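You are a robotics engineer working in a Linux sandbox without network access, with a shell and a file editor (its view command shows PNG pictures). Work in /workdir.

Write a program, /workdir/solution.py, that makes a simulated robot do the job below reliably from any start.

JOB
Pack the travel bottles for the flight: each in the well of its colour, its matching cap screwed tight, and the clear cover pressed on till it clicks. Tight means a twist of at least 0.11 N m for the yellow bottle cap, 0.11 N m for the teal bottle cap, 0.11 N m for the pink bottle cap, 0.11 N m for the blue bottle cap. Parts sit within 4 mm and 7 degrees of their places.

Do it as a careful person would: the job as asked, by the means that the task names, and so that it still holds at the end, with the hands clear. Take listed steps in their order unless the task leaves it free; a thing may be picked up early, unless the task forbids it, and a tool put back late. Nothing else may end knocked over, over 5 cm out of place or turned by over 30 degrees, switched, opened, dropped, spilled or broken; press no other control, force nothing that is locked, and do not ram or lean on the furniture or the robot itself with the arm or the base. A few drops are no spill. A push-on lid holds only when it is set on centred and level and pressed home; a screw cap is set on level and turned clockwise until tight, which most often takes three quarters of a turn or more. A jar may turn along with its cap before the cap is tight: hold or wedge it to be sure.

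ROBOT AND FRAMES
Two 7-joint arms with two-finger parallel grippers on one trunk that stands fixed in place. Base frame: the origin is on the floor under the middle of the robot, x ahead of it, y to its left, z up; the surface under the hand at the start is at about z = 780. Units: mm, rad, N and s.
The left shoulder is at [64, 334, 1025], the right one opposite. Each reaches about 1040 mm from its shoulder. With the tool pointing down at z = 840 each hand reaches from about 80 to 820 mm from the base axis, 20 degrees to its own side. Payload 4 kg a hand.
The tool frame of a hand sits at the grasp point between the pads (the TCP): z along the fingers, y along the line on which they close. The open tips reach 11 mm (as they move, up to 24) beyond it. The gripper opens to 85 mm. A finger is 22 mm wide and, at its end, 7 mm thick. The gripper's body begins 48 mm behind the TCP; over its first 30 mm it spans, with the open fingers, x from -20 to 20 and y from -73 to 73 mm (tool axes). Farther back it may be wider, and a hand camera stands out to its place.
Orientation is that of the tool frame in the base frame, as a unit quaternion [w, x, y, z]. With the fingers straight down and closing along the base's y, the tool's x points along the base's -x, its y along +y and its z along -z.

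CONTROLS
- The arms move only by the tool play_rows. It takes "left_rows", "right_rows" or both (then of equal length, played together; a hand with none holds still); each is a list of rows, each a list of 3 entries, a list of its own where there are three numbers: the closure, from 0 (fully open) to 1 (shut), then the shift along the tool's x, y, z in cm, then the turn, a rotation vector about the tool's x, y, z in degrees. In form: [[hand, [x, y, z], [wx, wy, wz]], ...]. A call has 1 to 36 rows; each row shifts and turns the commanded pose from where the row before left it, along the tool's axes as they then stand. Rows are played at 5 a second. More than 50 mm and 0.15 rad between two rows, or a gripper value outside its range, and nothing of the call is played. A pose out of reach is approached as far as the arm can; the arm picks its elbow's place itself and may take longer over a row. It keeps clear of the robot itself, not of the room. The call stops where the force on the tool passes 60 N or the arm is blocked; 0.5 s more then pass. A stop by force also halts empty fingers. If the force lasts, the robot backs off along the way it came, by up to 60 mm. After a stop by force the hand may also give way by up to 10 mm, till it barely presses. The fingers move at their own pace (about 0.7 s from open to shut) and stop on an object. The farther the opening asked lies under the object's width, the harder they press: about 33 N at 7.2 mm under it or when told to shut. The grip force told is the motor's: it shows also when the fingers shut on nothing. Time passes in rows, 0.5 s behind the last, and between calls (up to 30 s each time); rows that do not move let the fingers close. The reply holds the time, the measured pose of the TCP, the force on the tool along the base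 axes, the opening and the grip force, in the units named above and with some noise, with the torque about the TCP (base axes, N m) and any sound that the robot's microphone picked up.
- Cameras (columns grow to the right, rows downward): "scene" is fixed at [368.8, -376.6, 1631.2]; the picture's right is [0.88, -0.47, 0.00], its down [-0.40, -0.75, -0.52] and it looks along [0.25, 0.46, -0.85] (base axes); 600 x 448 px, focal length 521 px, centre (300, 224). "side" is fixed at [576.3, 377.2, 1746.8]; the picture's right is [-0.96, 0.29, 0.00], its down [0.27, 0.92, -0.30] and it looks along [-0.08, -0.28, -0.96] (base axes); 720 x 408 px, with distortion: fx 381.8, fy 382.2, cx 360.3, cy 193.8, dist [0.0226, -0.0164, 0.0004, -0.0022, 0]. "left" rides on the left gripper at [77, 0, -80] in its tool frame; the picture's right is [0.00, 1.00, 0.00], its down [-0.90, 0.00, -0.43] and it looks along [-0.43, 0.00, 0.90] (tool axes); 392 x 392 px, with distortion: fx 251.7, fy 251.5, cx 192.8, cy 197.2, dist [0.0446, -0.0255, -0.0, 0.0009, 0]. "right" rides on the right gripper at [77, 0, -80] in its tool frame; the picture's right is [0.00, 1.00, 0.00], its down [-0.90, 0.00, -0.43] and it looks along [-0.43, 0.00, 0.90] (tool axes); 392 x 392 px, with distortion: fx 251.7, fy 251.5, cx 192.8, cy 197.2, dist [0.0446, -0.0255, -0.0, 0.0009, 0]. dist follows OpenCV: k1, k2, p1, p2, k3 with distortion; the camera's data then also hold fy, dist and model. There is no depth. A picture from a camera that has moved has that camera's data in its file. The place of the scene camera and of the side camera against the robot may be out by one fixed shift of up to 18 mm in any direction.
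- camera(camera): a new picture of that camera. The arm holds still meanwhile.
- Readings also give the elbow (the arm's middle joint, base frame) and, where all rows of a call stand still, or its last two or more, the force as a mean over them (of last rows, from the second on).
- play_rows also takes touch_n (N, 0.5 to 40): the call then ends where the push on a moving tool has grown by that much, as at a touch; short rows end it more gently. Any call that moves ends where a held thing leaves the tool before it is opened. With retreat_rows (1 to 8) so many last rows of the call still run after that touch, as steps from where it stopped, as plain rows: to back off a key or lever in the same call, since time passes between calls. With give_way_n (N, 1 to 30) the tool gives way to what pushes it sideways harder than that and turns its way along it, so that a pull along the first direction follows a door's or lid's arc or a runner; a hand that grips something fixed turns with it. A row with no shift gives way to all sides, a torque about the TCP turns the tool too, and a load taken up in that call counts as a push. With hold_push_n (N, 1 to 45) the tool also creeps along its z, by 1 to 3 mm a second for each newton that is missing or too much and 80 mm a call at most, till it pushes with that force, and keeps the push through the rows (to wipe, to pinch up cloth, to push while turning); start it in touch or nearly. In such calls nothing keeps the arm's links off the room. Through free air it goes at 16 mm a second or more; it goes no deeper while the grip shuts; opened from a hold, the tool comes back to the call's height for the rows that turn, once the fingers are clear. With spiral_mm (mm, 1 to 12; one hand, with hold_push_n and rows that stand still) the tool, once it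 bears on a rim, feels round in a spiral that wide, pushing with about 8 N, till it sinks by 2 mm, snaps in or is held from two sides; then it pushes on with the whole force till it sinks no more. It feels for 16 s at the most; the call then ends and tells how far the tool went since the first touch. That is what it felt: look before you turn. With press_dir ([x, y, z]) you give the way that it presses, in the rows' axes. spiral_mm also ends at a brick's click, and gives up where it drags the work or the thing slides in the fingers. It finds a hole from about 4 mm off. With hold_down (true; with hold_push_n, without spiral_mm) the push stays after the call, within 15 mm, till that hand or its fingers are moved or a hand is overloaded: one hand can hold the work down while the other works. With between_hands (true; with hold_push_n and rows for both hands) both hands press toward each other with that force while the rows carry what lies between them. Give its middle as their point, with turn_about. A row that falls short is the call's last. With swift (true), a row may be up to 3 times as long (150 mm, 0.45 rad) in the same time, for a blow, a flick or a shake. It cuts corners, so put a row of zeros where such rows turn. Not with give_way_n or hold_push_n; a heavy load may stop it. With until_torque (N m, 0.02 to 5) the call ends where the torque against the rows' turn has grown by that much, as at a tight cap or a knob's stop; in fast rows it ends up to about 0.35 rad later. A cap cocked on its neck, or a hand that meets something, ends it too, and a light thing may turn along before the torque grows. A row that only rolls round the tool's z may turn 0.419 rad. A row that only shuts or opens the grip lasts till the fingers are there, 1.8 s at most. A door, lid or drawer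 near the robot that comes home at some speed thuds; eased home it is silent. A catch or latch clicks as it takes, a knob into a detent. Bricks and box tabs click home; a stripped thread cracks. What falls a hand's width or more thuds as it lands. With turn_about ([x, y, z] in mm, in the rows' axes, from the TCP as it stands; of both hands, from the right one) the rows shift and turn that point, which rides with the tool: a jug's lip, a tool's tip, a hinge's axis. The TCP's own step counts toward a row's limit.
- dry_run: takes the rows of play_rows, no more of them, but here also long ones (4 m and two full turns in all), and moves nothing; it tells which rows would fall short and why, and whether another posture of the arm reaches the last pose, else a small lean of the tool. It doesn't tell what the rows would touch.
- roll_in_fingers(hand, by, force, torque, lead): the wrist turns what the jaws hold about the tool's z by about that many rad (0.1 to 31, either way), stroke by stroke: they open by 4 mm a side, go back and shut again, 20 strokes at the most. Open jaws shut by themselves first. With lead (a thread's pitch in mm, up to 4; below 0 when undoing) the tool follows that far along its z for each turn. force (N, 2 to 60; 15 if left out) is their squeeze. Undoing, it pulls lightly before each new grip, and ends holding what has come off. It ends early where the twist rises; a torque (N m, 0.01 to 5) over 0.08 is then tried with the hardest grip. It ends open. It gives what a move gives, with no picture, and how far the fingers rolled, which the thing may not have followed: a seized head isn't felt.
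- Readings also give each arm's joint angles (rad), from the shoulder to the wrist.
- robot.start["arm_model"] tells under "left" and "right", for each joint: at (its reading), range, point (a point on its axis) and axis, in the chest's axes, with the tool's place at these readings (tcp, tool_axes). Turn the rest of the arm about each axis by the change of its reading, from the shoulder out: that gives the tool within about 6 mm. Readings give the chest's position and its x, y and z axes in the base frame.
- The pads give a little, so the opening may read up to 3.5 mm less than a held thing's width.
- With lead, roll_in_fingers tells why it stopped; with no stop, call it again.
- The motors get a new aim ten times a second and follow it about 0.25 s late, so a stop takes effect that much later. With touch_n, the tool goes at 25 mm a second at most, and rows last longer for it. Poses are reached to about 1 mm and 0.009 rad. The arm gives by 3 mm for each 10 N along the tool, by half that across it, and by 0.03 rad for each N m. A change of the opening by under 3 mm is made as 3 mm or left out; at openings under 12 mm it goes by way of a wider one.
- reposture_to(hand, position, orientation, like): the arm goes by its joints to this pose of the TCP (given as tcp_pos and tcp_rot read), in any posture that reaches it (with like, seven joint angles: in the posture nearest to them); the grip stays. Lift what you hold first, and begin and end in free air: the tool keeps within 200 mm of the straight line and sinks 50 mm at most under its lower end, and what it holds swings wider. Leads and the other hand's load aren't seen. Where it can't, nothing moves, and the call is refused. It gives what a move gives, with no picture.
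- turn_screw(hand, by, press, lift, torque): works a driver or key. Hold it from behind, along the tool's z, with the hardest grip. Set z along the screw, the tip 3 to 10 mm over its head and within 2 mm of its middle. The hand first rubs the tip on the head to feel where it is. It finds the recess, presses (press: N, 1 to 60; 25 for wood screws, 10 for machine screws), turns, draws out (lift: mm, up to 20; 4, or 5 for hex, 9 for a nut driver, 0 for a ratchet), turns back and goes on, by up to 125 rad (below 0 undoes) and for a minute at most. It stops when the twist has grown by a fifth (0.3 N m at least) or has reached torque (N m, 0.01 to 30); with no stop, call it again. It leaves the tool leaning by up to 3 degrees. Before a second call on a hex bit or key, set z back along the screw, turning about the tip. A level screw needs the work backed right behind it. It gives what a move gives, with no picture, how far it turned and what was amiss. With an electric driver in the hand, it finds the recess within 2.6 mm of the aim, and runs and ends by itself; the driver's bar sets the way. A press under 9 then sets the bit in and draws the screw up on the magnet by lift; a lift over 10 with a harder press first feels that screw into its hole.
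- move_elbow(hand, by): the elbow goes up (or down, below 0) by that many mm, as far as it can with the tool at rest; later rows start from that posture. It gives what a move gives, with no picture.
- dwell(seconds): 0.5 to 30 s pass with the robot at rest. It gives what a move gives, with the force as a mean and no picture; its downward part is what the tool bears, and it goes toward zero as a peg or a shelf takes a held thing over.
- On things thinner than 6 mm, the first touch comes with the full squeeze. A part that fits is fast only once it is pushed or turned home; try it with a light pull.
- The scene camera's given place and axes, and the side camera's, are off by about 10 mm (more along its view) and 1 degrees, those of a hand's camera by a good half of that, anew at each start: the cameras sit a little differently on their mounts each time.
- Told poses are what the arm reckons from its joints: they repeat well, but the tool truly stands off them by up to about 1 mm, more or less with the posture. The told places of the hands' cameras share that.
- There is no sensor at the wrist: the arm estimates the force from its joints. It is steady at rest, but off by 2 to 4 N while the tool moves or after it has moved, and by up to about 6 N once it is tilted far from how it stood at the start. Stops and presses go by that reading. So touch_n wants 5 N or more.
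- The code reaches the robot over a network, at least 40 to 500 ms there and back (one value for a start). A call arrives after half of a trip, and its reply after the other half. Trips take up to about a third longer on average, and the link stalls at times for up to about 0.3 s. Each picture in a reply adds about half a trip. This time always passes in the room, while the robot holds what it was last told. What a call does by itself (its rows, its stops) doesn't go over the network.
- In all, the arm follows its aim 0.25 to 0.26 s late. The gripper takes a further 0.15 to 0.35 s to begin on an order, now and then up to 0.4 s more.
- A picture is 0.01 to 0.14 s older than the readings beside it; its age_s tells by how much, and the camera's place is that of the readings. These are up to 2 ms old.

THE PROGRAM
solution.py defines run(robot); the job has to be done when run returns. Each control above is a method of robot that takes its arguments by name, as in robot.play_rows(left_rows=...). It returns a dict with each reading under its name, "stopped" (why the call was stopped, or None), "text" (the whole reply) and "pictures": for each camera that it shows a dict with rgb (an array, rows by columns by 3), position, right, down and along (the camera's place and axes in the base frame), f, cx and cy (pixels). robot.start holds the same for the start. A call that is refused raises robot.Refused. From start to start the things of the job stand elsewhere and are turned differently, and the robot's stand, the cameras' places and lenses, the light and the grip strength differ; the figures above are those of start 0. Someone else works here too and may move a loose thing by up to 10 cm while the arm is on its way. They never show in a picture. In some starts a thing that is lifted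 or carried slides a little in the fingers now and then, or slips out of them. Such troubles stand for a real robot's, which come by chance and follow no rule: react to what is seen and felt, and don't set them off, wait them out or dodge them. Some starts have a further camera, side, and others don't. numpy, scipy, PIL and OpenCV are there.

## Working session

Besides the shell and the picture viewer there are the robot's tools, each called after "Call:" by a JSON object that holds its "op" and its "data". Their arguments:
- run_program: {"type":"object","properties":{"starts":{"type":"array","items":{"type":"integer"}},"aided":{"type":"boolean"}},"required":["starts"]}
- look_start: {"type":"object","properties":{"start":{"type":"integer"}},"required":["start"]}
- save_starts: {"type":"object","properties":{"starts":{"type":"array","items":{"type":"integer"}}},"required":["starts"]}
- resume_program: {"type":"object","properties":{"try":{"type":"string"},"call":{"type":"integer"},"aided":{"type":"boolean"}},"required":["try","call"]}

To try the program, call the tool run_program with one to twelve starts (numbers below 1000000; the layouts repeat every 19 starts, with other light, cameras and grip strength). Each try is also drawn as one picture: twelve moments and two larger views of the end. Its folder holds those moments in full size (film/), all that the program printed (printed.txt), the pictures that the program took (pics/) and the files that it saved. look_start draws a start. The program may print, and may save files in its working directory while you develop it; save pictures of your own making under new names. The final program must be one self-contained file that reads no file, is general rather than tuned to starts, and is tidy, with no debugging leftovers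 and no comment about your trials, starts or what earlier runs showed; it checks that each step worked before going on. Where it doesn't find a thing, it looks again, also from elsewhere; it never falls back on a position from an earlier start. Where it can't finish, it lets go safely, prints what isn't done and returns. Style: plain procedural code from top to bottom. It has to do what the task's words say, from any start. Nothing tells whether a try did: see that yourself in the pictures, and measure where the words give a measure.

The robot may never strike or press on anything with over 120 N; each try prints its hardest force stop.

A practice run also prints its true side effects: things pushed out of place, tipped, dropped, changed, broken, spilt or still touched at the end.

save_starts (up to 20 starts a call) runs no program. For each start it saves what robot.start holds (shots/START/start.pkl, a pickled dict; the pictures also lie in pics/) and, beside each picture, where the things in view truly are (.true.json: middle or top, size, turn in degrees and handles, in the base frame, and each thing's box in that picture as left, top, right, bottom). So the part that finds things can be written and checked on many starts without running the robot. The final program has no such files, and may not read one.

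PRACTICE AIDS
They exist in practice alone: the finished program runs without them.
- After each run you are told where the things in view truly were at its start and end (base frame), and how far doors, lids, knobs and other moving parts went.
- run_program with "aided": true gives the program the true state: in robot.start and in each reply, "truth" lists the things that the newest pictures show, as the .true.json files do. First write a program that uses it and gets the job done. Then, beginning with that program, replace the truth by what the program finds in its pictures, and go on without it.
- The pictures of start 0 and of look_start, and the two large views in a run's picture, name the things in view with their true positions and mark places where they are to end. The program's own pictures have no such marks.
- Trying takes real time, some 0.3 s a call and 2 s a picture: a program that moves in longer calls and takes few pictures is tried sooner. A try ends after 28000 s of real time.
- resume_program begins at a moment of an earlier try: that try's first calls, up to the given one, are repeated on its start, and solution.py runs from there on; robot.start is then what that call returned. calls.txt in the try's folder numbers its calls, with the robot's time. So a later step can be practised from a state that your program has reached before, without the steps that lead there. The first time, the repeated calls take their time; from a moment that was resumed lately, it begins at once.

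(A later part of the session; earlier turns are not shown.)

```bash
cd /workdir; cat src/d_task.py src/z_debug.py
```

```text
# ---------------------------------------------------------------- taking and putting

GRIP_WIDTH = {'bottle': 36, 'cap': 29, 'cover': 60}
SPINS = {'bottle': range(0, 360, 90), 'cap': range(0, 360, 15), 'cover': (90, 270)}
FITTING_LEANS = {'bottle': (0, 10, 20, 30), 'cap': (0, 10, 20), 'cover': (20, 30, 37, 44, 52)}
SHIFTING_LEANS = (0, 15, -15, 30, -30, 45, -45, 90, -90, 135, -135)
STRAIGHT_RUN = {'bottle': 40, 'cap': 30, 'cover': 110}  # over a goal, to be reached without leaning


def grasp(kind, spin, lean):
    """The tool's pose in the frame of the thing that it grips."""
    height, depth = {'bottle': (14, 10), 'cap': (4 if abs(lean) < 90 else 0, 14), 'cover': (54, 9)}[kind]
    return tool_pose((0, 0, height), spin, lean) @ rigid((0, 0, -depth - 3 * (abs(lean) in (45, 135))))


def effort(job, hand, pose, name, gap):
    """How awkward a tool pose is, the fingers this much wider than the thing; infinite if barred."""
    across, above = -SIDES[hand] * pose[1, 3], raised(pose, STRAIGHT_RUN[kind_of(name)])
    if abs(pose[2, 1]) > .5 or pose[2, 2] > -.55 or across > 290:
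        return np.inf
    if not (in_reach(job, hand, pose) and in_reach(job, hand, above)):
        return np.inf
    arm = wrist(job, hand, pose)
    least_bend, most_bend = wrist_bend(job, hand, pose), wrist_bend(job, hand, raised(pose, 110))
    twist = abs(coordinates(job, hand, pose)[3] - heading(arm))
    balls = hand_balls(GRIP_WIDTH[kind_of(name)] + gap)
    undersides = (apply(pose, balls[:, :3])[:, 2] - balls[:, 3])[balls[:, 3] > 10]
    room = min(clearance(job, pose, balls, name), undersides.min() - job.level)
    if twist > 135 or least_bend < 10 or most_bend > 112 or room < -3:
        return np.inf
    excesses = (3 * (15 - room), (30 - least_bend) / 2, (most_bend - 95) / 2,
                (norm(arm) - 690) / 4, (400 - norm(arm)) / 8, (across - 120) / 10)
    return twist / 10 + 30 * abs(pose[2, 1]) + np.maximum(excesses, 0).sum()


def plan(job, name, goals, leans):
    """The easiest (hand, grasp to take it by, goal, grasp as it is at the goal), or None."""
    kind, options = kind_of(name), []
    for hand, lean in product(SIDES, leans):
        grasps = [grasp(kind, spin, lean) for spin in SPINS[kind]]
        taking = [effort(job, hand, job.things[name] @ one, name, 20) for one in grasps]
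        for goal in goals if min(taking) < np.inf else []:
            putting = [effort(job, hand, goal @ one, name, 9) for one in grasps]
            cost = min(taking) + min(putting) + abs(lean) / 4 + norm((goal - job.things[name])[:3, 3]) / 30
            options.append((cost, hand, grasps[np.argmin(taking)], goal, grasps[np.argmin(putting)]))
    best = min(options, key=lambda option: option[0], default=[np.inf])
    return best[1:] if best[0] < np.inf else None


def free_spots(job, name):
    """Plain, empty places that both hands reach, those nearest to the thing's home first."""
    patch = np.array([(x, y, 0) for x, y in product(range(-40, 41, 4), repeat=2) if np.hypot(x, y) <= 40])
    room = max(SIZE[kind_of(name)]) / 2 + 35
    found = []
    for x, y in product(range(380, 601, 20), range(-180, 181, 30)):
        if clearance(job, rigid((x, y, job.level + 10)), np.zeros((1, 4)), name) > room:
            for view in (mounted(job, view) for view in job.overview):
                at = pixels(view, rigid((x, y, job.level)), patch)[None]
                if not sample(view['hidden'], at).any() and norm(sample(view['maps']['tint'], at)[0].std(0)) < .06:
                    found.append((x, y))
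                    break
    return sorted(found, key=lambda spot: norm(home(job, name)[:2, 3] - spot))


def plan_shift(job, name):
    """A plan that leaves a thing upright on a free spot, or else lying so that it can be stood up."""
    width, _, height = SIZE[kind_of(name)]
    places = free_spots(job, name)
    places = places[:3] + places[3::max(1, len(places) // 5)]
    along = heading(job.things['caddy'][:3, 0])
    upright = [posed((*at, job.level + height / 2), along + turn) for at in places for turn in (0, 30, -30)]
    lying = [posed((*at, job.level + width / 2), along + turn, 90) for at in places for turn in (0, 180)]
    return plan(job, name, upright, SHIFTING_LEANS) or plan(job, name, lying, SHIFTING_LEANS)


def holds(job, kind):
    return abs(job.readings[job.hand + '_opening'] + 1 - GRIP_WIDTH[kind]) < 4


def grip(job, name):
    move(job, width=GRIP_WIDTH[kind_of(name)] - 14, rest=2)
    if not holds(job, kind_of(name)):
        raise Trouble(f'the fingers did not get the {name}')


def take(job, name, hand, taking, putting):
    """Grip a thing, after a last look at it from just above, and lift it a little."""
    kind = kind_of(name)
    use(job, hand)
    travel(job, job.things[name] @ taking @ rigid((0, 0, -65)), GRIP_WIDTH[kind] + 22)
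    spread = (10, 10, 2, .5, .5, .5 if kind == 'cap' else 4)
    pose = job.things[name] = followed(look(job), name, job.things[name], 8, spread)
    if move(job, pose @ taking @ rigid((0, 0, -50)), pose @ taking, touch_n=10)['stopped']:
        raise Trouble(f'the hand met something on its way down to the {name}')
    grip(job, name)
    job.load, job.grip = name, inv(putting)
    move(job, raised(tool(job), 25), step=12)


def carry(job, goal, back, up):
    """Bring the load over a goal, short of it by back; see how it sits in the fingers by then."""
    name, pose = job.load, goal @ inv(job.grip)
    travel(job, rigid(back * np.cross(pose[:3, 1], (0, 0, 1)) + (0, 0, up)) @ pose)
    if not holds(job, kind_of(name)):
        raise Trouble(f'the {name} slipped out of the fingers')
    view = look(job)
    measure_grip(job, view)
    return behind(view, {name: tool(job) @ job.grip})


def measure_grip(job, view):
    """Fit the load's pose in the tool frame: between the pads it can slide and swing."""
    pads, fits = tool(job) @ rigid((0, 0, 10)), []
    swings = [0] if kind_of(job.load) == 'cap' else [0, -10, 10, -22, 22]
    for swing, slide in product(swings, (0, 7)):
        guess = pads @ rigid((0, 0, slide), (0, swing, 0)) @ inv(pads) @ tool(job) @ job.grip
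        agreement, pose = refined([view], 'held bottle' if kind_of(job.load) == 'bottle' else job.load, guess, (.5, 1, 4, .2, len(swings) / 2, .2), pads, 6)
        fits.append((agreement + .04 * (swing == slide == 0), pose))
    pose = max(fits, key=lambda result: result[0])[1]
    job.grip = inv(tool(job)) @ pose


def lower(job, goal, beyond=4):
    """Lower the load straight down on a goal till it touches; how far above the goal that is."""
    pose = goal @ inv(job.grip)
    if not in_reach(job, job.hand, pose):
        raise Trouble(f'the {job.load} cannot be brought there as it is held')
    move(job, raised(pose, tool(job)[2, 3] - pose[2, 3]), rest=1)
    touched = move(job, raised(pose, -beyond - 6), touch_n=6)['stopped']
    job.things[job.load] = tool(job) @ job.grip
    return tool(job)[2, 3] - pose[2, 3] if touched else -np.inf


def release(job, kind):
    """Open the fingers a little and draw them back."""
    job.load = None
    move(job, width=GRIP_WIDTH[kind] + 9, rest=2)
    move(job, tool(job) @ rigid((0, 0, -55)), step=20, rest=1)


def set_down(job, goal):
    """Stand the load on a free spot, be that on the board or on the table beside it."""
    carry(job, goal, 0, 25)
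    if lower(job, goal, BOARD_THICKNESS + 4) > 8:
        raise Trouble(f'something is under the {job.load}')
    release(job, kind_of(job.load))


def fetch(job, name):
    """Take a thing so that it can be put home. If it first has to be shifted, do only that."""
    askew = kind_of(name) == 'cap' and 45 < abs(tilt(job.things[name]) - 90) < 80
    if askew:
        job.things[name] = posed(job.things[name][:3, 3], 0, 180 * (tilt(job.things[name]) > 90))
    direct = not askew and plan(job, name, [home(job, name)], FITTING_LEANS[kind_of(name)])
    chosen = direct or plan_shift(job, name)
    if not chosen:
        raise Trouble(f'no hand can take the {name} as it lies')
    hand, taking, goal, putting = chosen
    take(job, name, hand, taking, putting)
    if not direct:
        set_down(job, goal)
    return bool(direct)


def get_clear(job):
    """After trouble: put down what the hand still holds, and draw it back."""
    name = job.load
    if name:
        job.things[name] = tool(job) @ job.grip
    if name and holds(job, kind_of(name)):
        move(job, raised(tool(job), 20), step=10)
        rest = job.level + SIZE[kind_of(name)][2] / 2
        goals = [posed((*at, rest), heading(job.things[name][:3, 0])) for at in free_spots(job, name)]
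        goals = [goal for goal in goals if effort(job, job.hand, goal @ inv(job.grip), name, 9) < np.inf]
        if goals:
            travel(job, raised(goals[0], 30) @ inv(job.grip))
        if not move(job, raised(tool(job), job.level - tool(job)[2, 3]), touch_n=6)['stopped']:
            raise Trouble(f'the {name} could not be put down')
        job.things[name] = tool(job) @ job.grip
    job.load = None
    move(job, width=min(max(job.width[job.hand], job.readings[job.hand + '_opening'] + 10), FULLY_OPEN), rest=2)
    if tool(job)[2, 3] < job.level + 150:
        with suppress(Trouble):
            move(job, tool(job) @ rigid((0, 0, -55)), step=20)


# ---------------------------------------------------------------- the steps of the job

THREAD_PITCH = 3
TIGHT = .3          # N m to stop at: well over the 0.11 asked for and over the reading's noise
THREAD_END = 720    # the turn from where a cap is laid on to where it bottoms
STROKE = 128
BEARING = 10        # how far the aim is sunk while turning, so that the caddy does not turn along
ON_THE_LEVEL = (10, 10, .3, .1, .1, 3)  # how a thing may have moved that still stands where it stood


def track_caddy(job, view):
    job.things['caddy'] = followed(view, 'caddy', job.things['caddy'], 12, ON_THE_LEVEL, job.inside)


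def seat_bottle(job, name):
    """Stand a bottle in its well."""
    find(job, name)
    if not is_home(job, name):
        if not fetch(job, name):
            return False
        track_caddy(job, carry(job, home(job, name), 15, 105 if job.inside else 45))
        if abs(lower(job, home(job, name))) > 6:
            raise Trouble(f'the {name} did not go down into its well')
        release(job, 'bottle')
        job.things[name] = followed(look(job), name, home(job, name), 6, ON_THE_LEVEL)
        if not is_home(job, name):
            raise Trouble(f'the {name} does not stand in its well')
    job.inside.append(name)
    return True


def neck_of(job, view, name):
    """Where the view shows that a cap has to go: on the mouth of its bottle."""
    bottle = home(job, colour_of(name) + ' bottle')
    return followed(view, 'mouth', bottle, 5, (3, 3, .01, .01, .01, .01)) @ inv(bottle) @ home(job, name)


def seat_cap(job, name):
    """Lay a cap level on the neck of its bottle."""
    find(job, name)
    if not is_home(job, name):
        if not fetch(job, name):
            return False
        view = carry(job, home(job, name), 25, 32)
        track_caddy(job, view)
        if abs(lower(job, neck_of(job, view, name))) > 4.5:
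            raise Trouble(f'the {name} did not go down over the neck')
        release(job, 'cap')
        job.turned[name] = 0
    return True


def turn_cap(job, name, axis, by, pace):
    """Turn the gripped cap clockwise, bearing down on it; whether its torque stopped the wrist."""
    start = tool(job)
    arc = [axis @ posed((0, 0, -THREAD_PITCH * angle / 360), -angle) @ inv(axis) @ start
           for angle in np.linspace(0, by, int(by / pace) + 2)]
    bearing_down = [pressed(job, pose, BEARING) for pose in arc]
    stopped = move(job, *bearing_down, arc[-1], until_torque=TIGHT)['stopped']
    job.turned[name] += heading(start[:3, 0]) - heading(tool(job)[:3, 0])
    return bool(stopped)


def stroke(job, name, axis):
    """One stroke of the wrist, slow toward the thread's end; whether the cap is tight.

    The arm's own friction can set off the torque stop too. So a stop counts only if it comes
    again at once, and short of the thread's end only if it keeps coming.
    """
    end, stops = job.turned[name] + STROKE, 0
    while stops or job.turned[name] < end - 8:
        before, free = job.turned[name], THREAD_END - 15 - job.turned[name]
        by, pace = (min(end - before, free), 4) if free > 4 and not stops else (24, .75)
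        stopped = turn_cap(job, name, axis, by, pace)
        stops = stopped * (1 + stops * (job.turned[name] - before < 4))
        if stops >= (2 if job.turned[name] > THREAD_END else 6):
            return True
    return False


def screw_cap(job, name):
    """Screw a cap down on its bottle till it is tight."""
    def axis():
        return raised(rigid(home(job, name)[:3, 3]), -THREAD_PITCH * min(job.turned[name], THREAD_END) / 360)

    use(job, min(SIDES, key=lambda hand: norm(shoulder(job, hand) - axis()[:3, 3])))
    first = heading(axis()[:3, 3] - shoulder(job, job.hand)) + STROKE / 2
    lean = next((lean for lean in range(0, 30, 3) if in_reach(job, job.hand, axis() @ grasp('cap', first, lean))), 30)
    travel(job, raised(axis(), 45) @ grasp('cap', 0, lean), GRIP_WIDTH['cap'] + 14)
    view = look(job)
    track_caddy(job, behind(view, {name: axis()}))
    job.things[name] = followed(view, name, axis(), 6, ON_THE_LEVEL)
    if not is_home(job, name):
        raise Trouble(f'the {name} does not lie on its bottle')
    move(job, raised(axis(), 25) @ grasp('cap', first, lean))
    tight = False
    while not tight:
        if job.turned[name] > THREAD_END + 400:
            job.turned[name] = 0
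            raise Trouble(f'the {name} turns without getting tight')
        move(job, axis() @ grasp('cap', first, lean))
        grip(job, name)
        tight = stroke(job, name, axis())
        move(job, width=GRIP_WIDTH['cap'] + 9, rest=2)
    release(job, 'cap')
    job.things[name] = followed(look(job), name, axis(), 4, ON_THE_LEVEL)
    job.inside.append(name)
    return True


def close_bottle(job, name):
    return seat_cap(job, name) and screw_cap(job, name)


def press_cover(job, name):
    """Set the cover on the caddy and press, harder each time, till it clicks."""
    find(job, name)
    if not fetch(job, name):
        return False
    track_caddy(job, carry(job, home(job, name), 140, 110))
    if abs(lower(job, home(job, name))) > 6:
        raise Trouble('the cover did not go down over the rim of the caddy')
    for depth in 22, 32, 42, 52:
        if move(job, pressed(job, tool(job), depth), tool(job), step=4).get('heard'):
            break
    else:
        raise Trouble('the cover did not click')
    release(job, 'cover')
    job.inside.append(name)
    return True


def persist(job, step, subject):
    """Repeat a step till it is done. After trouble, get clear and see where the caddy is."""
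    last = Trouble(f'the {subject} could not be brought within reach')
    for _ in range(12):
        try:
            if job.in_doubt:
                get_clear(job)
                find(job, 'caddy')
                job.in_doubt = False
            if step(job, subject):
                return
        except Trouble as trouble:
            last, job.in_doubt = trouble, True
    raise last


def run(robot):
    job = SimpleNamespace(robot=robot, readings=dict(robot.start), hand=None, load=None, grip=None,
                          width=dict.fromkeys(SIDES, FULLY_OPEN), mount=dict.fromkeys(SIDES, np.eye(4)), cast={},
                          level=780 + BOARD_THICKNESS, overview=[], aside=0, things={}, inside=[], in_doubt=False,
                          turned=defaultdict(float))
    bottles, caps = [colour + ' bottle' for colour in WELLS], [colour + ' cap' for colour in WELLS]
    try:
        for job.hand in SIDES:
            reposture(job)
        survey(job)
        job.in_doubt = not search_overview(job, 'caddy')
        for hand in SIDES:
            persist(job, calibrate, hand)
        for name in bottles + caps + ['cover']:
            search_overview(job, name)
        for name in bottles:
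            persist(job, seat_bottle, name)
        for name in caps:
            persist(job, close_bottle, name)
        persist(job, press_cover, 'cover')
    except Trouble as trouble:
        print(f'Stopped: {trouble}. Not done:', ', '.join(name for name in bottles + caps + ['cover'] if name not in job.inside))
    with suppress(Trouble):
        get_clear(job)
        travel(job, parking(job), FULLY_OPEN)


# ================= development wrapper (not part of the final program)
import pickle, time, traceback, functools
np.set_printoptions(precision=1, suppress=True, linewidth=200)
DBG = SimpleNamespace(calls=0, log=None, truth={}, shots=[], job=None, troubles=[], depth=0)
def say(*a):
    j = DBG.job
    print(f"{DBG.calls:3d} {j.readings['t'] if j else 0:6.1f}", *a, file=DBG.log, flush=True)
def _short(n): w = n.split(); return w[-1] if w[-1] in ('caddy', 'cover') else w[0] + ' ' + w[-1]
def terr(name, pose):
    t = DBG.truth.get(name); s = f"{pose[:3, 3]} tilt {tilt(pose):.1f} yaw {heading(pose[:3, 0]):.1f}"
    return s + (f" ERR {pose[:3, 3] - t['centre']} T{t['tilt']} y{t['yaw']}" if t else '')
def wrap(fn):
    def deco(w):
        globals()[fn] = functools.partial(w, globals()[fn]); return w
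    return deco
@wrap('order')
def _(f, job, control, **kw):
    DBG.job = job; r = f(job, control, **kw); DBG.calls += 1; h = job.hand
    for t in r.get('truth') or []:
        if 'centre' in t and control == 'camera': DBG.truth[_short(t['name'])] = t
    if control == 'dry_run':
        if 'would fall' in r['text']: say('  DRY', r['text'][-150:])
    elif control != 'camera':
        x = {k: v for k, v in kw.items() if not k.endswith('_rows') and control == 'play_rows'}
        odd = [f'{k}={v}' for k, v in r.items() if 'reach' in k or k == 'heard' or 'short' in k]
        say('   .', h[0], len(kw.get(h + '_rows', [])), x or '', coordinates(job, h, tool(job)), 'w', r[h + '_opening'], 'F', np.array(r[h + '_ft_force']), 'Mz', r[h + '_wrist_torque'][2], 'q', np.array(r[h + '_joint angles']), (r['stopped'] or '')[:24], *odd)
    return r
@wrap('look')
def _(f, job):
    v = f(job)
    DBG.shots.append(dict(call=DBG.calls, view={k: x for k, x in v.items() if k != 'maps'}, cast=job.cast[job.hand], tool=tool(job), load=job.load, grip=job.grip, things=dict(job.things), inside=list(job.inside), truth=dict(DBG.truth), level=job.level, by=[s.name for s in traceback.extract_stack()[-9:-1] if s.name != '_']))
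    say('   picture', len(DBG.shots) - 1); return v
@wrap('best_pose')
def _(f, view, name, c, *a):
    s, p = f(view, name, c, *a)
    if p is not None and s > .3: say('  srv' if any(t.name == 'search_overview' for t in traceback.extract_stack()) else '  see', name, f'{s:.2f}', terr(name, p) if p is not None else '')
    return s, p
@wrap('followed')
def _(f, view, name, pose, *a):
    p = f(view, name, pose, *a); say('  follow', name, f'{likeness(view, name, p)[0]:.2f}', (p - pose)[:3, 3], terr(name, p)); return p
@wrap('measure_grip')
def _(f, job, view):
    g = job.grip; f(job, view); d = job.grip @ inv(g); p = tool(job) @ job.grip
    say('  grip', job.load, 'shift', (job.grip - g)[:3, 3], 'turn', Rotation.from_matrix(d[:3, :3]).as_rotvec(degrees=True), f'{likeness(view, job.load, p)[0]:.2f}', terr(job.load, p))
@wrap('neck_of')
def _(f, job, view, name):
    p = f(job, view, name); say('  neck', (p - home(job, name))[:3, 3], f"{likeness(view, 'mouth', raised(p, -44.5))[0]:.2f}", terr(colour_of(name) + ' bottle', raised(p, -44.5))); return p
@wrap('reposture')
def _(f, job): say('  REPOSTURE', np.array(job.readings[job.hand + '_joint angles'])); f(job)
@wrap('lower')
def _(f, job, *a, **k): r = f(job, *a, **k); say('  lowered', job.load, f'{r:.1f}'); return r
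@wrap('plan')
def _(f, job, name, goals, leans, *a):
    t = time.process_time(); r = f(job, name, goals, leans, *a)
    say('  plan', name, len(goals), f'{time.process_time() - t:.1f}s', r and (r[0], coordinates(job, r[0], job.things[name] @ r[1]), coordinates(job, r[0], r[2] @ r[3]))); return r
@wrap('calibrate')
def _(f, job, hand): r = f(job, hand); say('  mount', hand, job.mount[hand][:3, 3], Rotation.from_matrix(job.mount[hand][:3, :3]).as_rotvec(degrees=True), terr('caddy', job.things['caddy'])); return r
@wrap('persist')
def _(f, job, step, subject):
    def logged(job, subject):
        say('STEP', subject)
        pickle.dump({k: ([{a: b for a, b in o.items() if a != 'maps'} for o in v] if k == 'overview' else v) for k, v in vars(job).items() if k != 'robot'}, open(f'state{DBG.calls}.pkl', 'wb'))
        return step(job, subject)
    return f(job, logged, subject)
def _init(self, text): Exception.__init__(self, text); self.text = text
def _note(self, text):
    Exception.__init__(self, text)
    if 'within reach' not in text: say('TROUBLE', text); DBG.troubles.append(f'{DBG.calls}:{text[4:44]}')
    if len(DBG.troubles) >= MAX_TROUBLES: raise KeyboardInterrupt
Trouble.__init__ = _note
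MAX_TROUBLES = 7
@wrap('run')
def _(f, robot):
    DBG.log = open('log.txt', 'w')
    try: (globals().get('test') or f)(robot)
    except KeyboardInterrupt: print('aborted')
    except BaseException: say(traceback.format_exc()); print(traceback.format_exc()[-300:])
    pickle.dump(DBG.shots, open('shots.pkl', 'wb'))
    print('inside', len(DBG.job.inside), 'calls', DBG.calls, 'pics', len(DBG.shots), 'cpu', round(time.process_time()), DBG.troubles)
_run = run
def run(robot): _run(robot)
def restore(robot, path):
    job = SimpleNamespace(robot=robot, **pickle.load(open(path, 'rb'))); job.readings.update(robot.start)
    job.overview = [dict(v, maps=colour_maps(v['rgb'], job.cast[v['hand']])) for v in job.overview]
    DBG.job = job; DBG.calls = int(path.split('state')[-1][:-4]); return job
```

```bash
cd /workdir; dev/lg 20_31 85 140 a | cut -c1-220; cd dev; python g1.py 20
```

```text
85 . r 4 [672.8 73.4 918.4 0.1 -20. 0.2] w 44.9 F [1.7 -0.4 0.9] Mz -0.11 
86 follow yellow bottle 1.00 [0.1 0.9 0.2] [695.4 75. 842.1] tilt 0.0 yaw -90.1 ERR [0.4 0. 0.1] T0 y-90.0
86 STEP teal bottle
88 . r 2 [673.2 73.6 964.5 0.1 -20. 0.2] w 44.9 F [1.8 -0.1 0. ] Mz -0.18 
89 . r 13 [438.3 -295.3 966.4 0.1 -17. -0.1] w 84.8 F [0.5 1.1 0.7] Mz -0.15 
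90 see teal bottle 0.90 [488.8 -295. 798. ] tilt 89.9 yaw 154.7 ERR [0.8 1. -0. ] T90 y81.0
90 plan teal bottle 1 0.0s None
90 plan teal bottle 27 0.0s None
90 plan teal bottle 18 0.0s ('right', ([475. , -292.8, 808. , -8.9, 0.1, 0. ]), ([420. , -164. , 817. , 90.1, 0. , 0. ]))
92 . r 1 [438.4 -295.1 966.3 0.1 -17. -0.1] w 84.8 F [0.3 1. 0.8] Mz -0.15 
93 . r 7 [474.4 -292.9 872.9 -8.8 0.2 0.2] w 58.1 F [1.5 0.3 1.5] Mz 0.03 
94 follow teal bottle 1.00 [0.1 -0.2 -0. ] [488.8 -295.2 797.9] tilt 89.9 yaw 153.7 ERR [0.8 0.8 -0.1] T90 y81.0
95 . r 3 {'touch_n': 10} [475.3 -293.5 808.5 -9.4 0.3 -0.3] w 58.1 F [-0.1 0.5 1.7] Mz 0.17 
96 . r 2 [475.3 -293.3 808.9 -9.4 0.2 -0.2] w 34.6 F [-0.6 0.4 3.5] Mz 0.19 
97 . r 3 [475.9 -293. 833.3 -9.3 0.3 -0.3] w 34.6 F [0.6 0.3 -0.1] Mz -0.23 
99 . r 17 [440. -212.1 842. 53.3 0.1 -0.5] w 22.1 F [0.5 -0.1 0.7] Mz 0.04 STOP 10
99 TROUBLE STOP 10
100 . r 2 [440. -212.1 842. 53.3 0.1 -0.5] w 32.0 F [0.6 -0.3 0.6] Mz 0.01 
101 . r 3 [439.7 -212. 897. 53.3 0. -0.5] w 32.0 F [1.1 0.5 0. ] Mz -0.12 
103 . r 2 [439.3 -211.3 965.3 53.2 -0.2 -0.5] w 32.0 F [0.9 0.8 0.7] Mz -0.3 
104 . r 10 [644.5 -9.9 963.2 0.4 -16.9 -0.2] w 85.1 F [1.7 -0.8 0.8] Mz -0.1 
105 see caddy 0.74 [695.9 -9.8 804.2] tilt 0.0 yaw -89.9 ERR [0.9 0.2 -0.8] T0 y-90.0
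105 STEP teal bottle
107 . r 11 [396.8 -200. 965.3 -0.1 -16.9 -0.2] w 85.1 F [1.3 0. 0.8] Mz -0.13 
108 see teal bottle 0.78 [465.4 -230. 796.5] tilt 90.0 yaw -63.3 ERR [1.4 0. -1.5] T90 y119.0
110 . r 4 [414.4 -229.9 965.2 -0. -17. 0.2] w 85.1 F [1.1 0.8 1. ] Mz -0.09 
111 see teal bottle 0.86 [465.8 -229.8 793.9] tilt 89.9 yaw -74.3 ERR [1.8 0.2 -4.1] T90 y119.0
111 plan teal bottle 1 0.0s None
111 plan teal bottle 27 0.1s ('left', ([445.5, -241. , 803.1, 29.7, -44.9, -0.8]), ([484.6, -112. , 857.2, 60.1, 45. , -0. ]))
113 . r 13 [489.3 -480.5 1099.5 -0.2 0. -0. ] w 85.1 F [0.4 0.7 0.7] Mz -0.03 
114 DRY all short: row 17, 18, 19 (row 17: the arm would meet the other arm; short by 31.0 mm and 0.035 rad; another posture of the arm reaches the last pose)
114 REPOSTURE [-0.1 0.3 0.3 1.3 -0.1 1.5 0.4]
115 . l 1 [488.1 479.7 1099. 0.3 -0.1 -0.2] w 85.1 F [0.2 -1.1 -0.7] Mz 0.15 
116 . l 0 [490.4 480.1 1100.1 -0.1 0. -0. ] w 85.1 F [0.4 -0.7 -0.9] Mz 0.19 
117 . l 1 [490.4 479.9 1099.7 -0.1 0.1 -0. ] w 85.1 F [1. -0.9 -0.4] Mz 0.19 
118 . l 25 [417.8 -148.6 1098.7 25.3 -38.2 -0.7] w 58.4 F [0.3 -0.6 -1.9] Mz 0.13 left hand out of reach, approached as far as the arm can=row 16 (row 16: the arm would m
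118 TROUBLE the arm fell short of its aim
119 . l 2 [419.1 -148.3 1099.5 25.5 -38.3 -0.8] w 68.3 F [0.6 -1. -1.5] Mz 0.12 
121 . l 1 [419.1 -148.3 1099.5 25.5 -38.3 -0.8] w 68.3 F [0.6 -1.1 -1.4] Mz 0.13 
122 . l 12 [645.1 -9.8 964. 0.1 -16.8 -0. ] w 85.1 F [-0.5 0. -0.3] Mz 0.13 
123 see caddy 0.76 [696.4 -8.8 805.4] tilt 0.0 yaw -89.9 ERR [1.4 1.2 0.4] T0 y-90.0
123 STEP teal bottle
125 . l 19 [492.3 480.7 1099.6 -0.3 -0.1 0. ] w 85.1 F [0.2 -0.8 -0.6] Mz 0.12 
127 . r 13 [414.8 -230.3 964.8 0.1 -17.1 0.1] w 85.1 F [0.4 0.2 0.9] Mz 0.12 
128 see teal bottle 0.87 [466.3 -229.7 791.6] tilt 89.8 yaw -86.1 ERR [2.3 0.3 -6.4] T90 y119.0
128 plan teal bottle 1 0.0s None
128 plan teal bottle 27 0.1s ('left', ([446. , -240.9, 800.9, 29.7, -44.8, -0.7]), ([415.4, -8. , 857.2, -119.9, 45. , -0. ]))
130 . r 13 [490. -480.1 1099.3 0. -0.1 -0. ] w 85.1 F [1.1 -0.2 1.2] Mz -0.09 
131 DRY all short: row 17, 18, 19 (row 17: the arm would meet the other arm; short by 38.0 mm and 0.052 rad; another posture of the arm reaches the last pose)
131 REPOSTURE [-0.7 0.4 -0.6 1.2 0.2 1.6 0.1]
132 . l 1 [492.7 480.4 1099.2 -0.3 0.3 0.2] w 85.1 F [-0.2 -1.6 -0.2] Mz 0.19 
133 . l 0 [490.1 480. 1099.4 0. -0.1 -0.1] w 85.1 F [0.8 0. -0.8] Mz 0.09 
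134 . l 1 [490.2 480.1 1099. 0. -0.1 -0.1] w 85.1 F [1.1 0. -0.6] Mz 0.09 
135 . l 26 [418.8 -143.2 1099.5 24.8 -37.5 -0.3] w 58.4 F [0.6 -0.7 0.1] Mz 0.18 left hand out of reach, approached as far as the arm can=row 16 (row 16: the arm would me
135 TROUBLE the arm fell short of its aim
136 . l 2 [419.1 -142.7 1099.4 24.7 -37.5 -0.2] w 68.3 F [0.8 -1. -0.5] Mz 0.21 
138 . l 1 [419.1 -142.7 1099.4 24.7 -37.5 -0.2] w 68.3 F [0.7 -0.9 -0.4] Mz 0.2 
139 . l 12 [646. -9.3 964.8 0. -17.1 -0.1] w 85.1 F [0.1 0.9 -0.6] Mz 0.12 
140 see caddy 0.77 [696.4 -8.9 805.3] tilt 0.0 yaw -89.9 ERR [1.4 1.1 0.3] T0 y-90.0
140 STEP teal bottle
SLIP? 020_start20 203 yellow cap [  1.2  -0.7  -4.5 -13.9]
SLIP? 020_start20 401 blue cap [-0.   0.6 -2.4 -9.6]
SLIP? 020_start26 300 yellow cap [  1.   -0.1  -0.1 -12.9]
SLIP? 020_start26 374 teal cap [  0.2  -0.4  -1.8 -13.9]
SLIP? 020_start26 446 pink cap [  0.4  -0.1  -0.2 -23.8]
SLIP? /020_start3 223 yellow cap [  2.2   0.2  -3.7 -15.8]
SLIP? /020_start3 413 blue cap [  1.1   0.5  -0.2 -24.7]
SLIP? 020_start37 155 pink bottle [ 0.7  0.4 -4.2 -1. ]
SLIP? 020_start37 174 blue bottle [ 2.3  0.3 -4.9 -0.9]
SLIP? 020_start37 193 yellow cap [  1.    0.2  -1.9 -19.8]
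SLIP? 020_start37 325 pink cap [ 2.9 -0.  -3.2  0.1]
SLIP? /020_start5 256 yellow cap [  0.8   0.   -2.2 -11.9]
SLIP? /020_start5 330 teal cap [  1.2  -0.2   1.1 -25.8]
SLIP? /020_start5 410 pink cap [  0.5   0.6  -3.3 -13.7]
37
[[ 0.7 -0.   0.  -0.2]
 [ 0.2  0.2  1.1 -0.2]
 [ 0.6  0.2  1.8  0.2]]
[[0.8 0.3 1.4 0.5]
 [1.1 0.8 1.4 1.9]
 [1.2 1.  2.2 2.3]]
[[2.3 0.7 4.9 1. ]
 [3.3 2.  5.2 4.9]
 [3.2 1.9 6.8 5.7]]
```

```bash
cd /workdir; cat dev/g1.py; cat dev/mp.py; cat dev/rp.py; grep -n "STOP\|left the tool" runs/020_start31/log.txt | head; grep -n "TROUBLE" runs/020_start*/log.txt | cut -c1-200; cd dev; python mp.py 20_31:111 20_31:128 20_31:90r 20_31:94
```

```text
from rp import *
def mg(s,v,name):
    pads, fits = s['tool'] @ rigid((0, 0, 10)), []
    swings = [0] if kind_of(name) == 'cap' else [0, -10, 10, -22, 22]
    for swing, slide in product(swings, (0, 7)):
        guess = pads @ rigid((0, 0, slide), (0, swing, 0)) @ inv(pads) @ s['tool'] @ s['grip']
        agreement, pose = refined([v], name, guess, (.5, 1, 4, .2, len(swings) / 2, .2), pads, 6)
        fits.append((agreement + .04 * (swing == slide == 0), pose))
    return max(fits, key=lambda result: result[0])
R=[]
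for d in sorted(sum((glob.glob('/workdir/runs/%03d_*'%int(a)) for a in sys.argv[1:]),[])):
    for s in pickle.load(open(d+'/shots.pkl','rb')):
        if s['load'] and s['by'][-1]=='carry':
            t=s['truth'][s['load']]; p=s['tool']@s['grip']; Rt=s['tool'][:3,:3]
            e0=np.r_[(p[:3,3]-t['centre'])@Rt,tilt(p)-t['tilt']]
            if norm(e0)>4: print('SLIP?',d[-11:],s['call'],s['load'],e0)
            if 'bottle' in s['load']:
                v=V(s); o=[e0]
                for n in s['load'],'held bottle':
                    a,q=mg(s,v,n); o.append(np.r_[(q[:3,3]-t['centre'])@Rt,Rotation.from_matrix((inv(s['tool'])@q@inv(s['grip']))[:3,:3]).as_rotvec(degrees=True)[1]])
                R.append(o)
R=np.array(R); print(len(R)); print(R.mean(0)); print(R.std(0)); print(abs(R).max(0))
from rp import *
ims=[]
for a in sys.argv[1:]:
    r,c=a.split(':'); raw=c.endswith('r'); s=[s for s in shots(r) if s['call']<=int(c.rstrip('r'))][-1]; v=V(s); im=big(v,1,not raw)
    if not raw:
        for n,p in s['things'].items():
            if n==s['load']: p=s['tool']@s['grip']
            if n not in s['inside'] and (v['from_base']@p)[2,3]>30: over(v,n,p,1,im)
    cv2.putText(im,a,(5,20),0,.6,(255,255,255),2); ims.append(im)
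sheet(ims,min(len(ims),4),'/workdir/dev/o.png')
import sys,time,pickle,glob,os
from common import sheet
for f in ('a_head','b_vision','c_motion','d_task'): exec(open(f'/workdir/src/{f}.py').read())
np.set_printoptions(precision=1,suppress=True,linewidth=220)
def rdir(r):
    g=glob.glob(f'/workdir/runs/{r}') or glob.glob('/workdir/runs/%03d_start%s'%(int(r.split('_')[0]),r.split('_')[1])); return g[0]
def shots(r): return pickle.load(open(rdir(r)+'/shots.pkl','rb'))
def V(s): return dict(s['view'],maps=colour_maps(s['view']['rgb'],s['cast']))
def big(v,s=2,hid=True):
    im=cv2.resize(v['rgb'],None,fx=s,fy=s,interpolation=cv2.INTER_CUBIC)
    if hid:
        c,_=cv2.findContours(cv2.resize(v['hidden'],None,fx=s,fy=s,interpolation=0),cv2.RETR_LIST,cv2.CHAIN_APPROX_NONE); cv2.drawContours(im,c,-1,(0,255,0),1)
    return im
def over(v,name,T,s=2,im=None,col=(255,0,0)):
    if im is None: im=big(v,s)
    for on,at,out,vis in traces(v,T,outlines_of(name)+creases_of(name)):
        for u in at[vis]: cv2.circle(im,tuple(((u+.5)*s-.5).round().astype(int).tolist()),0 if s<3 else 1,col,-1)
    return im
if __name__=='__main__':
    S=shots(sys.argv[1]); ims=[]; sc=2 if len(sys.argv)<6 else 1
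    for k in sys.argv[2:]:
        raw=k.endswith('r'); s=S[int(k.rstrip('r'))]; v=V(s); im=big(v,sc,not raw)
        if not raw:
            for n,p in s['things'].items():
                if n==s['load']: p=s['tool']@s['grip']
                if (v['from_base']@p)[2,3]>30: over(v,n,p,sc,im)
        cv2.putText(im,k,(5,20),0,.6,(255,255,255),2); ims.append(im)
    sheet(ims,min(len(ims),3 if sc==2 else 4),'/workdir/dev/o.png')
127: 99  187.7 TROUBLE stopped in row 10 (right hand): the held thing left the tool; the commanded pose is now the measured one
runs/020_start20/log.txt:184:137  257.5 TROUBLE stopped in row 10 (right hand): the held thing left the tool; the commanded pose is now the measured one
runs/020_start20/log.txt:570:481 1138.3 TROUBLE the cover did not go down over the rim of the caddy
runs/020_start26/log.txt:140:102  169.1 TROUBLE the teal bottle did not go down into its well
runs/020_start26/log.txt:268:208  343.4 TROUBLE the blue bottle did not go down into its well
runs/020_start26/log.txt:297:233  380.2 TROUBLE the blue bottle did not go down into its well
runs/020_start26/log.txt:326:258  417.6 TROUBLE the blue bottle did not go down into its well
runs/020_start3/log.txt:133:102  181.6 TROUBLE the teal bottle did not go down into its well
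runs/020_start3/log.txt:577:489 1077.8 TROUBLE the cover did not go down over the rim of the caddy
runs/020_start31/log.txt:127: 99  187.7 TROUBLE stopped in row 10 (right hand): the held thing left the tool; the commanded pose is now the measured one
runs/020_start31/log.txt:150:118  217.9 TROUBLE the arm fell short of its aim
runs/020_start31/log.txt:170:135  249.7 TROUBLE the arm fell short of its aim
runs/020_start31/log.txt:190:152  281.5 TROUBLE the arm fell short of its aim
runs/020_start31/log.txt:210:169  313.1 TROUBLE the arm fell short of its aim
runs/020_start31/log.txt:230:186  345.2 TROUBLE the arm fell short of its aim
runs/020_start31/log.txt:250:203  377.8 TROUBLE the arm fell short of its aim
runs/020_start37/log.txt:456:382  809.0 TROUBLE stopped in row 2 (left hand): the force on the tool passed its limit at 60 N (the readings are from after the stop); the commanded pose is now the measu
runs/020_start37/log.txt:551:474 1015.4 TROUBLE stopped in row 5 (left hand): the held thing left the tool; the commanded pose is now the measured one
runs/020_start37/log.txt:587:524 1077.4 TROUBLE the cover is not to be seen
runs/020_start37/log.txt:624:571 1139.0 TROUBLE the cover is not to be seen
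runs/020_start37/log.txt:658:618 1199.0 TROUBLE the cover is not to be seen
runs/020_start37/log.txt:702:671 1280.1 TROUBLE the cover is not to be seen
runs/020_start37/log.txt:736:718 1340.9 TROUBLE the cover is not to be seen
runs/020_start5/log.txt:135: 96  172.9 TROUBLE the yellow bottle does not show where it should
runs/020_start5/log.txt:654:545 1111.7 TROUBLE the cover did not go down over the rim of the caddy
```

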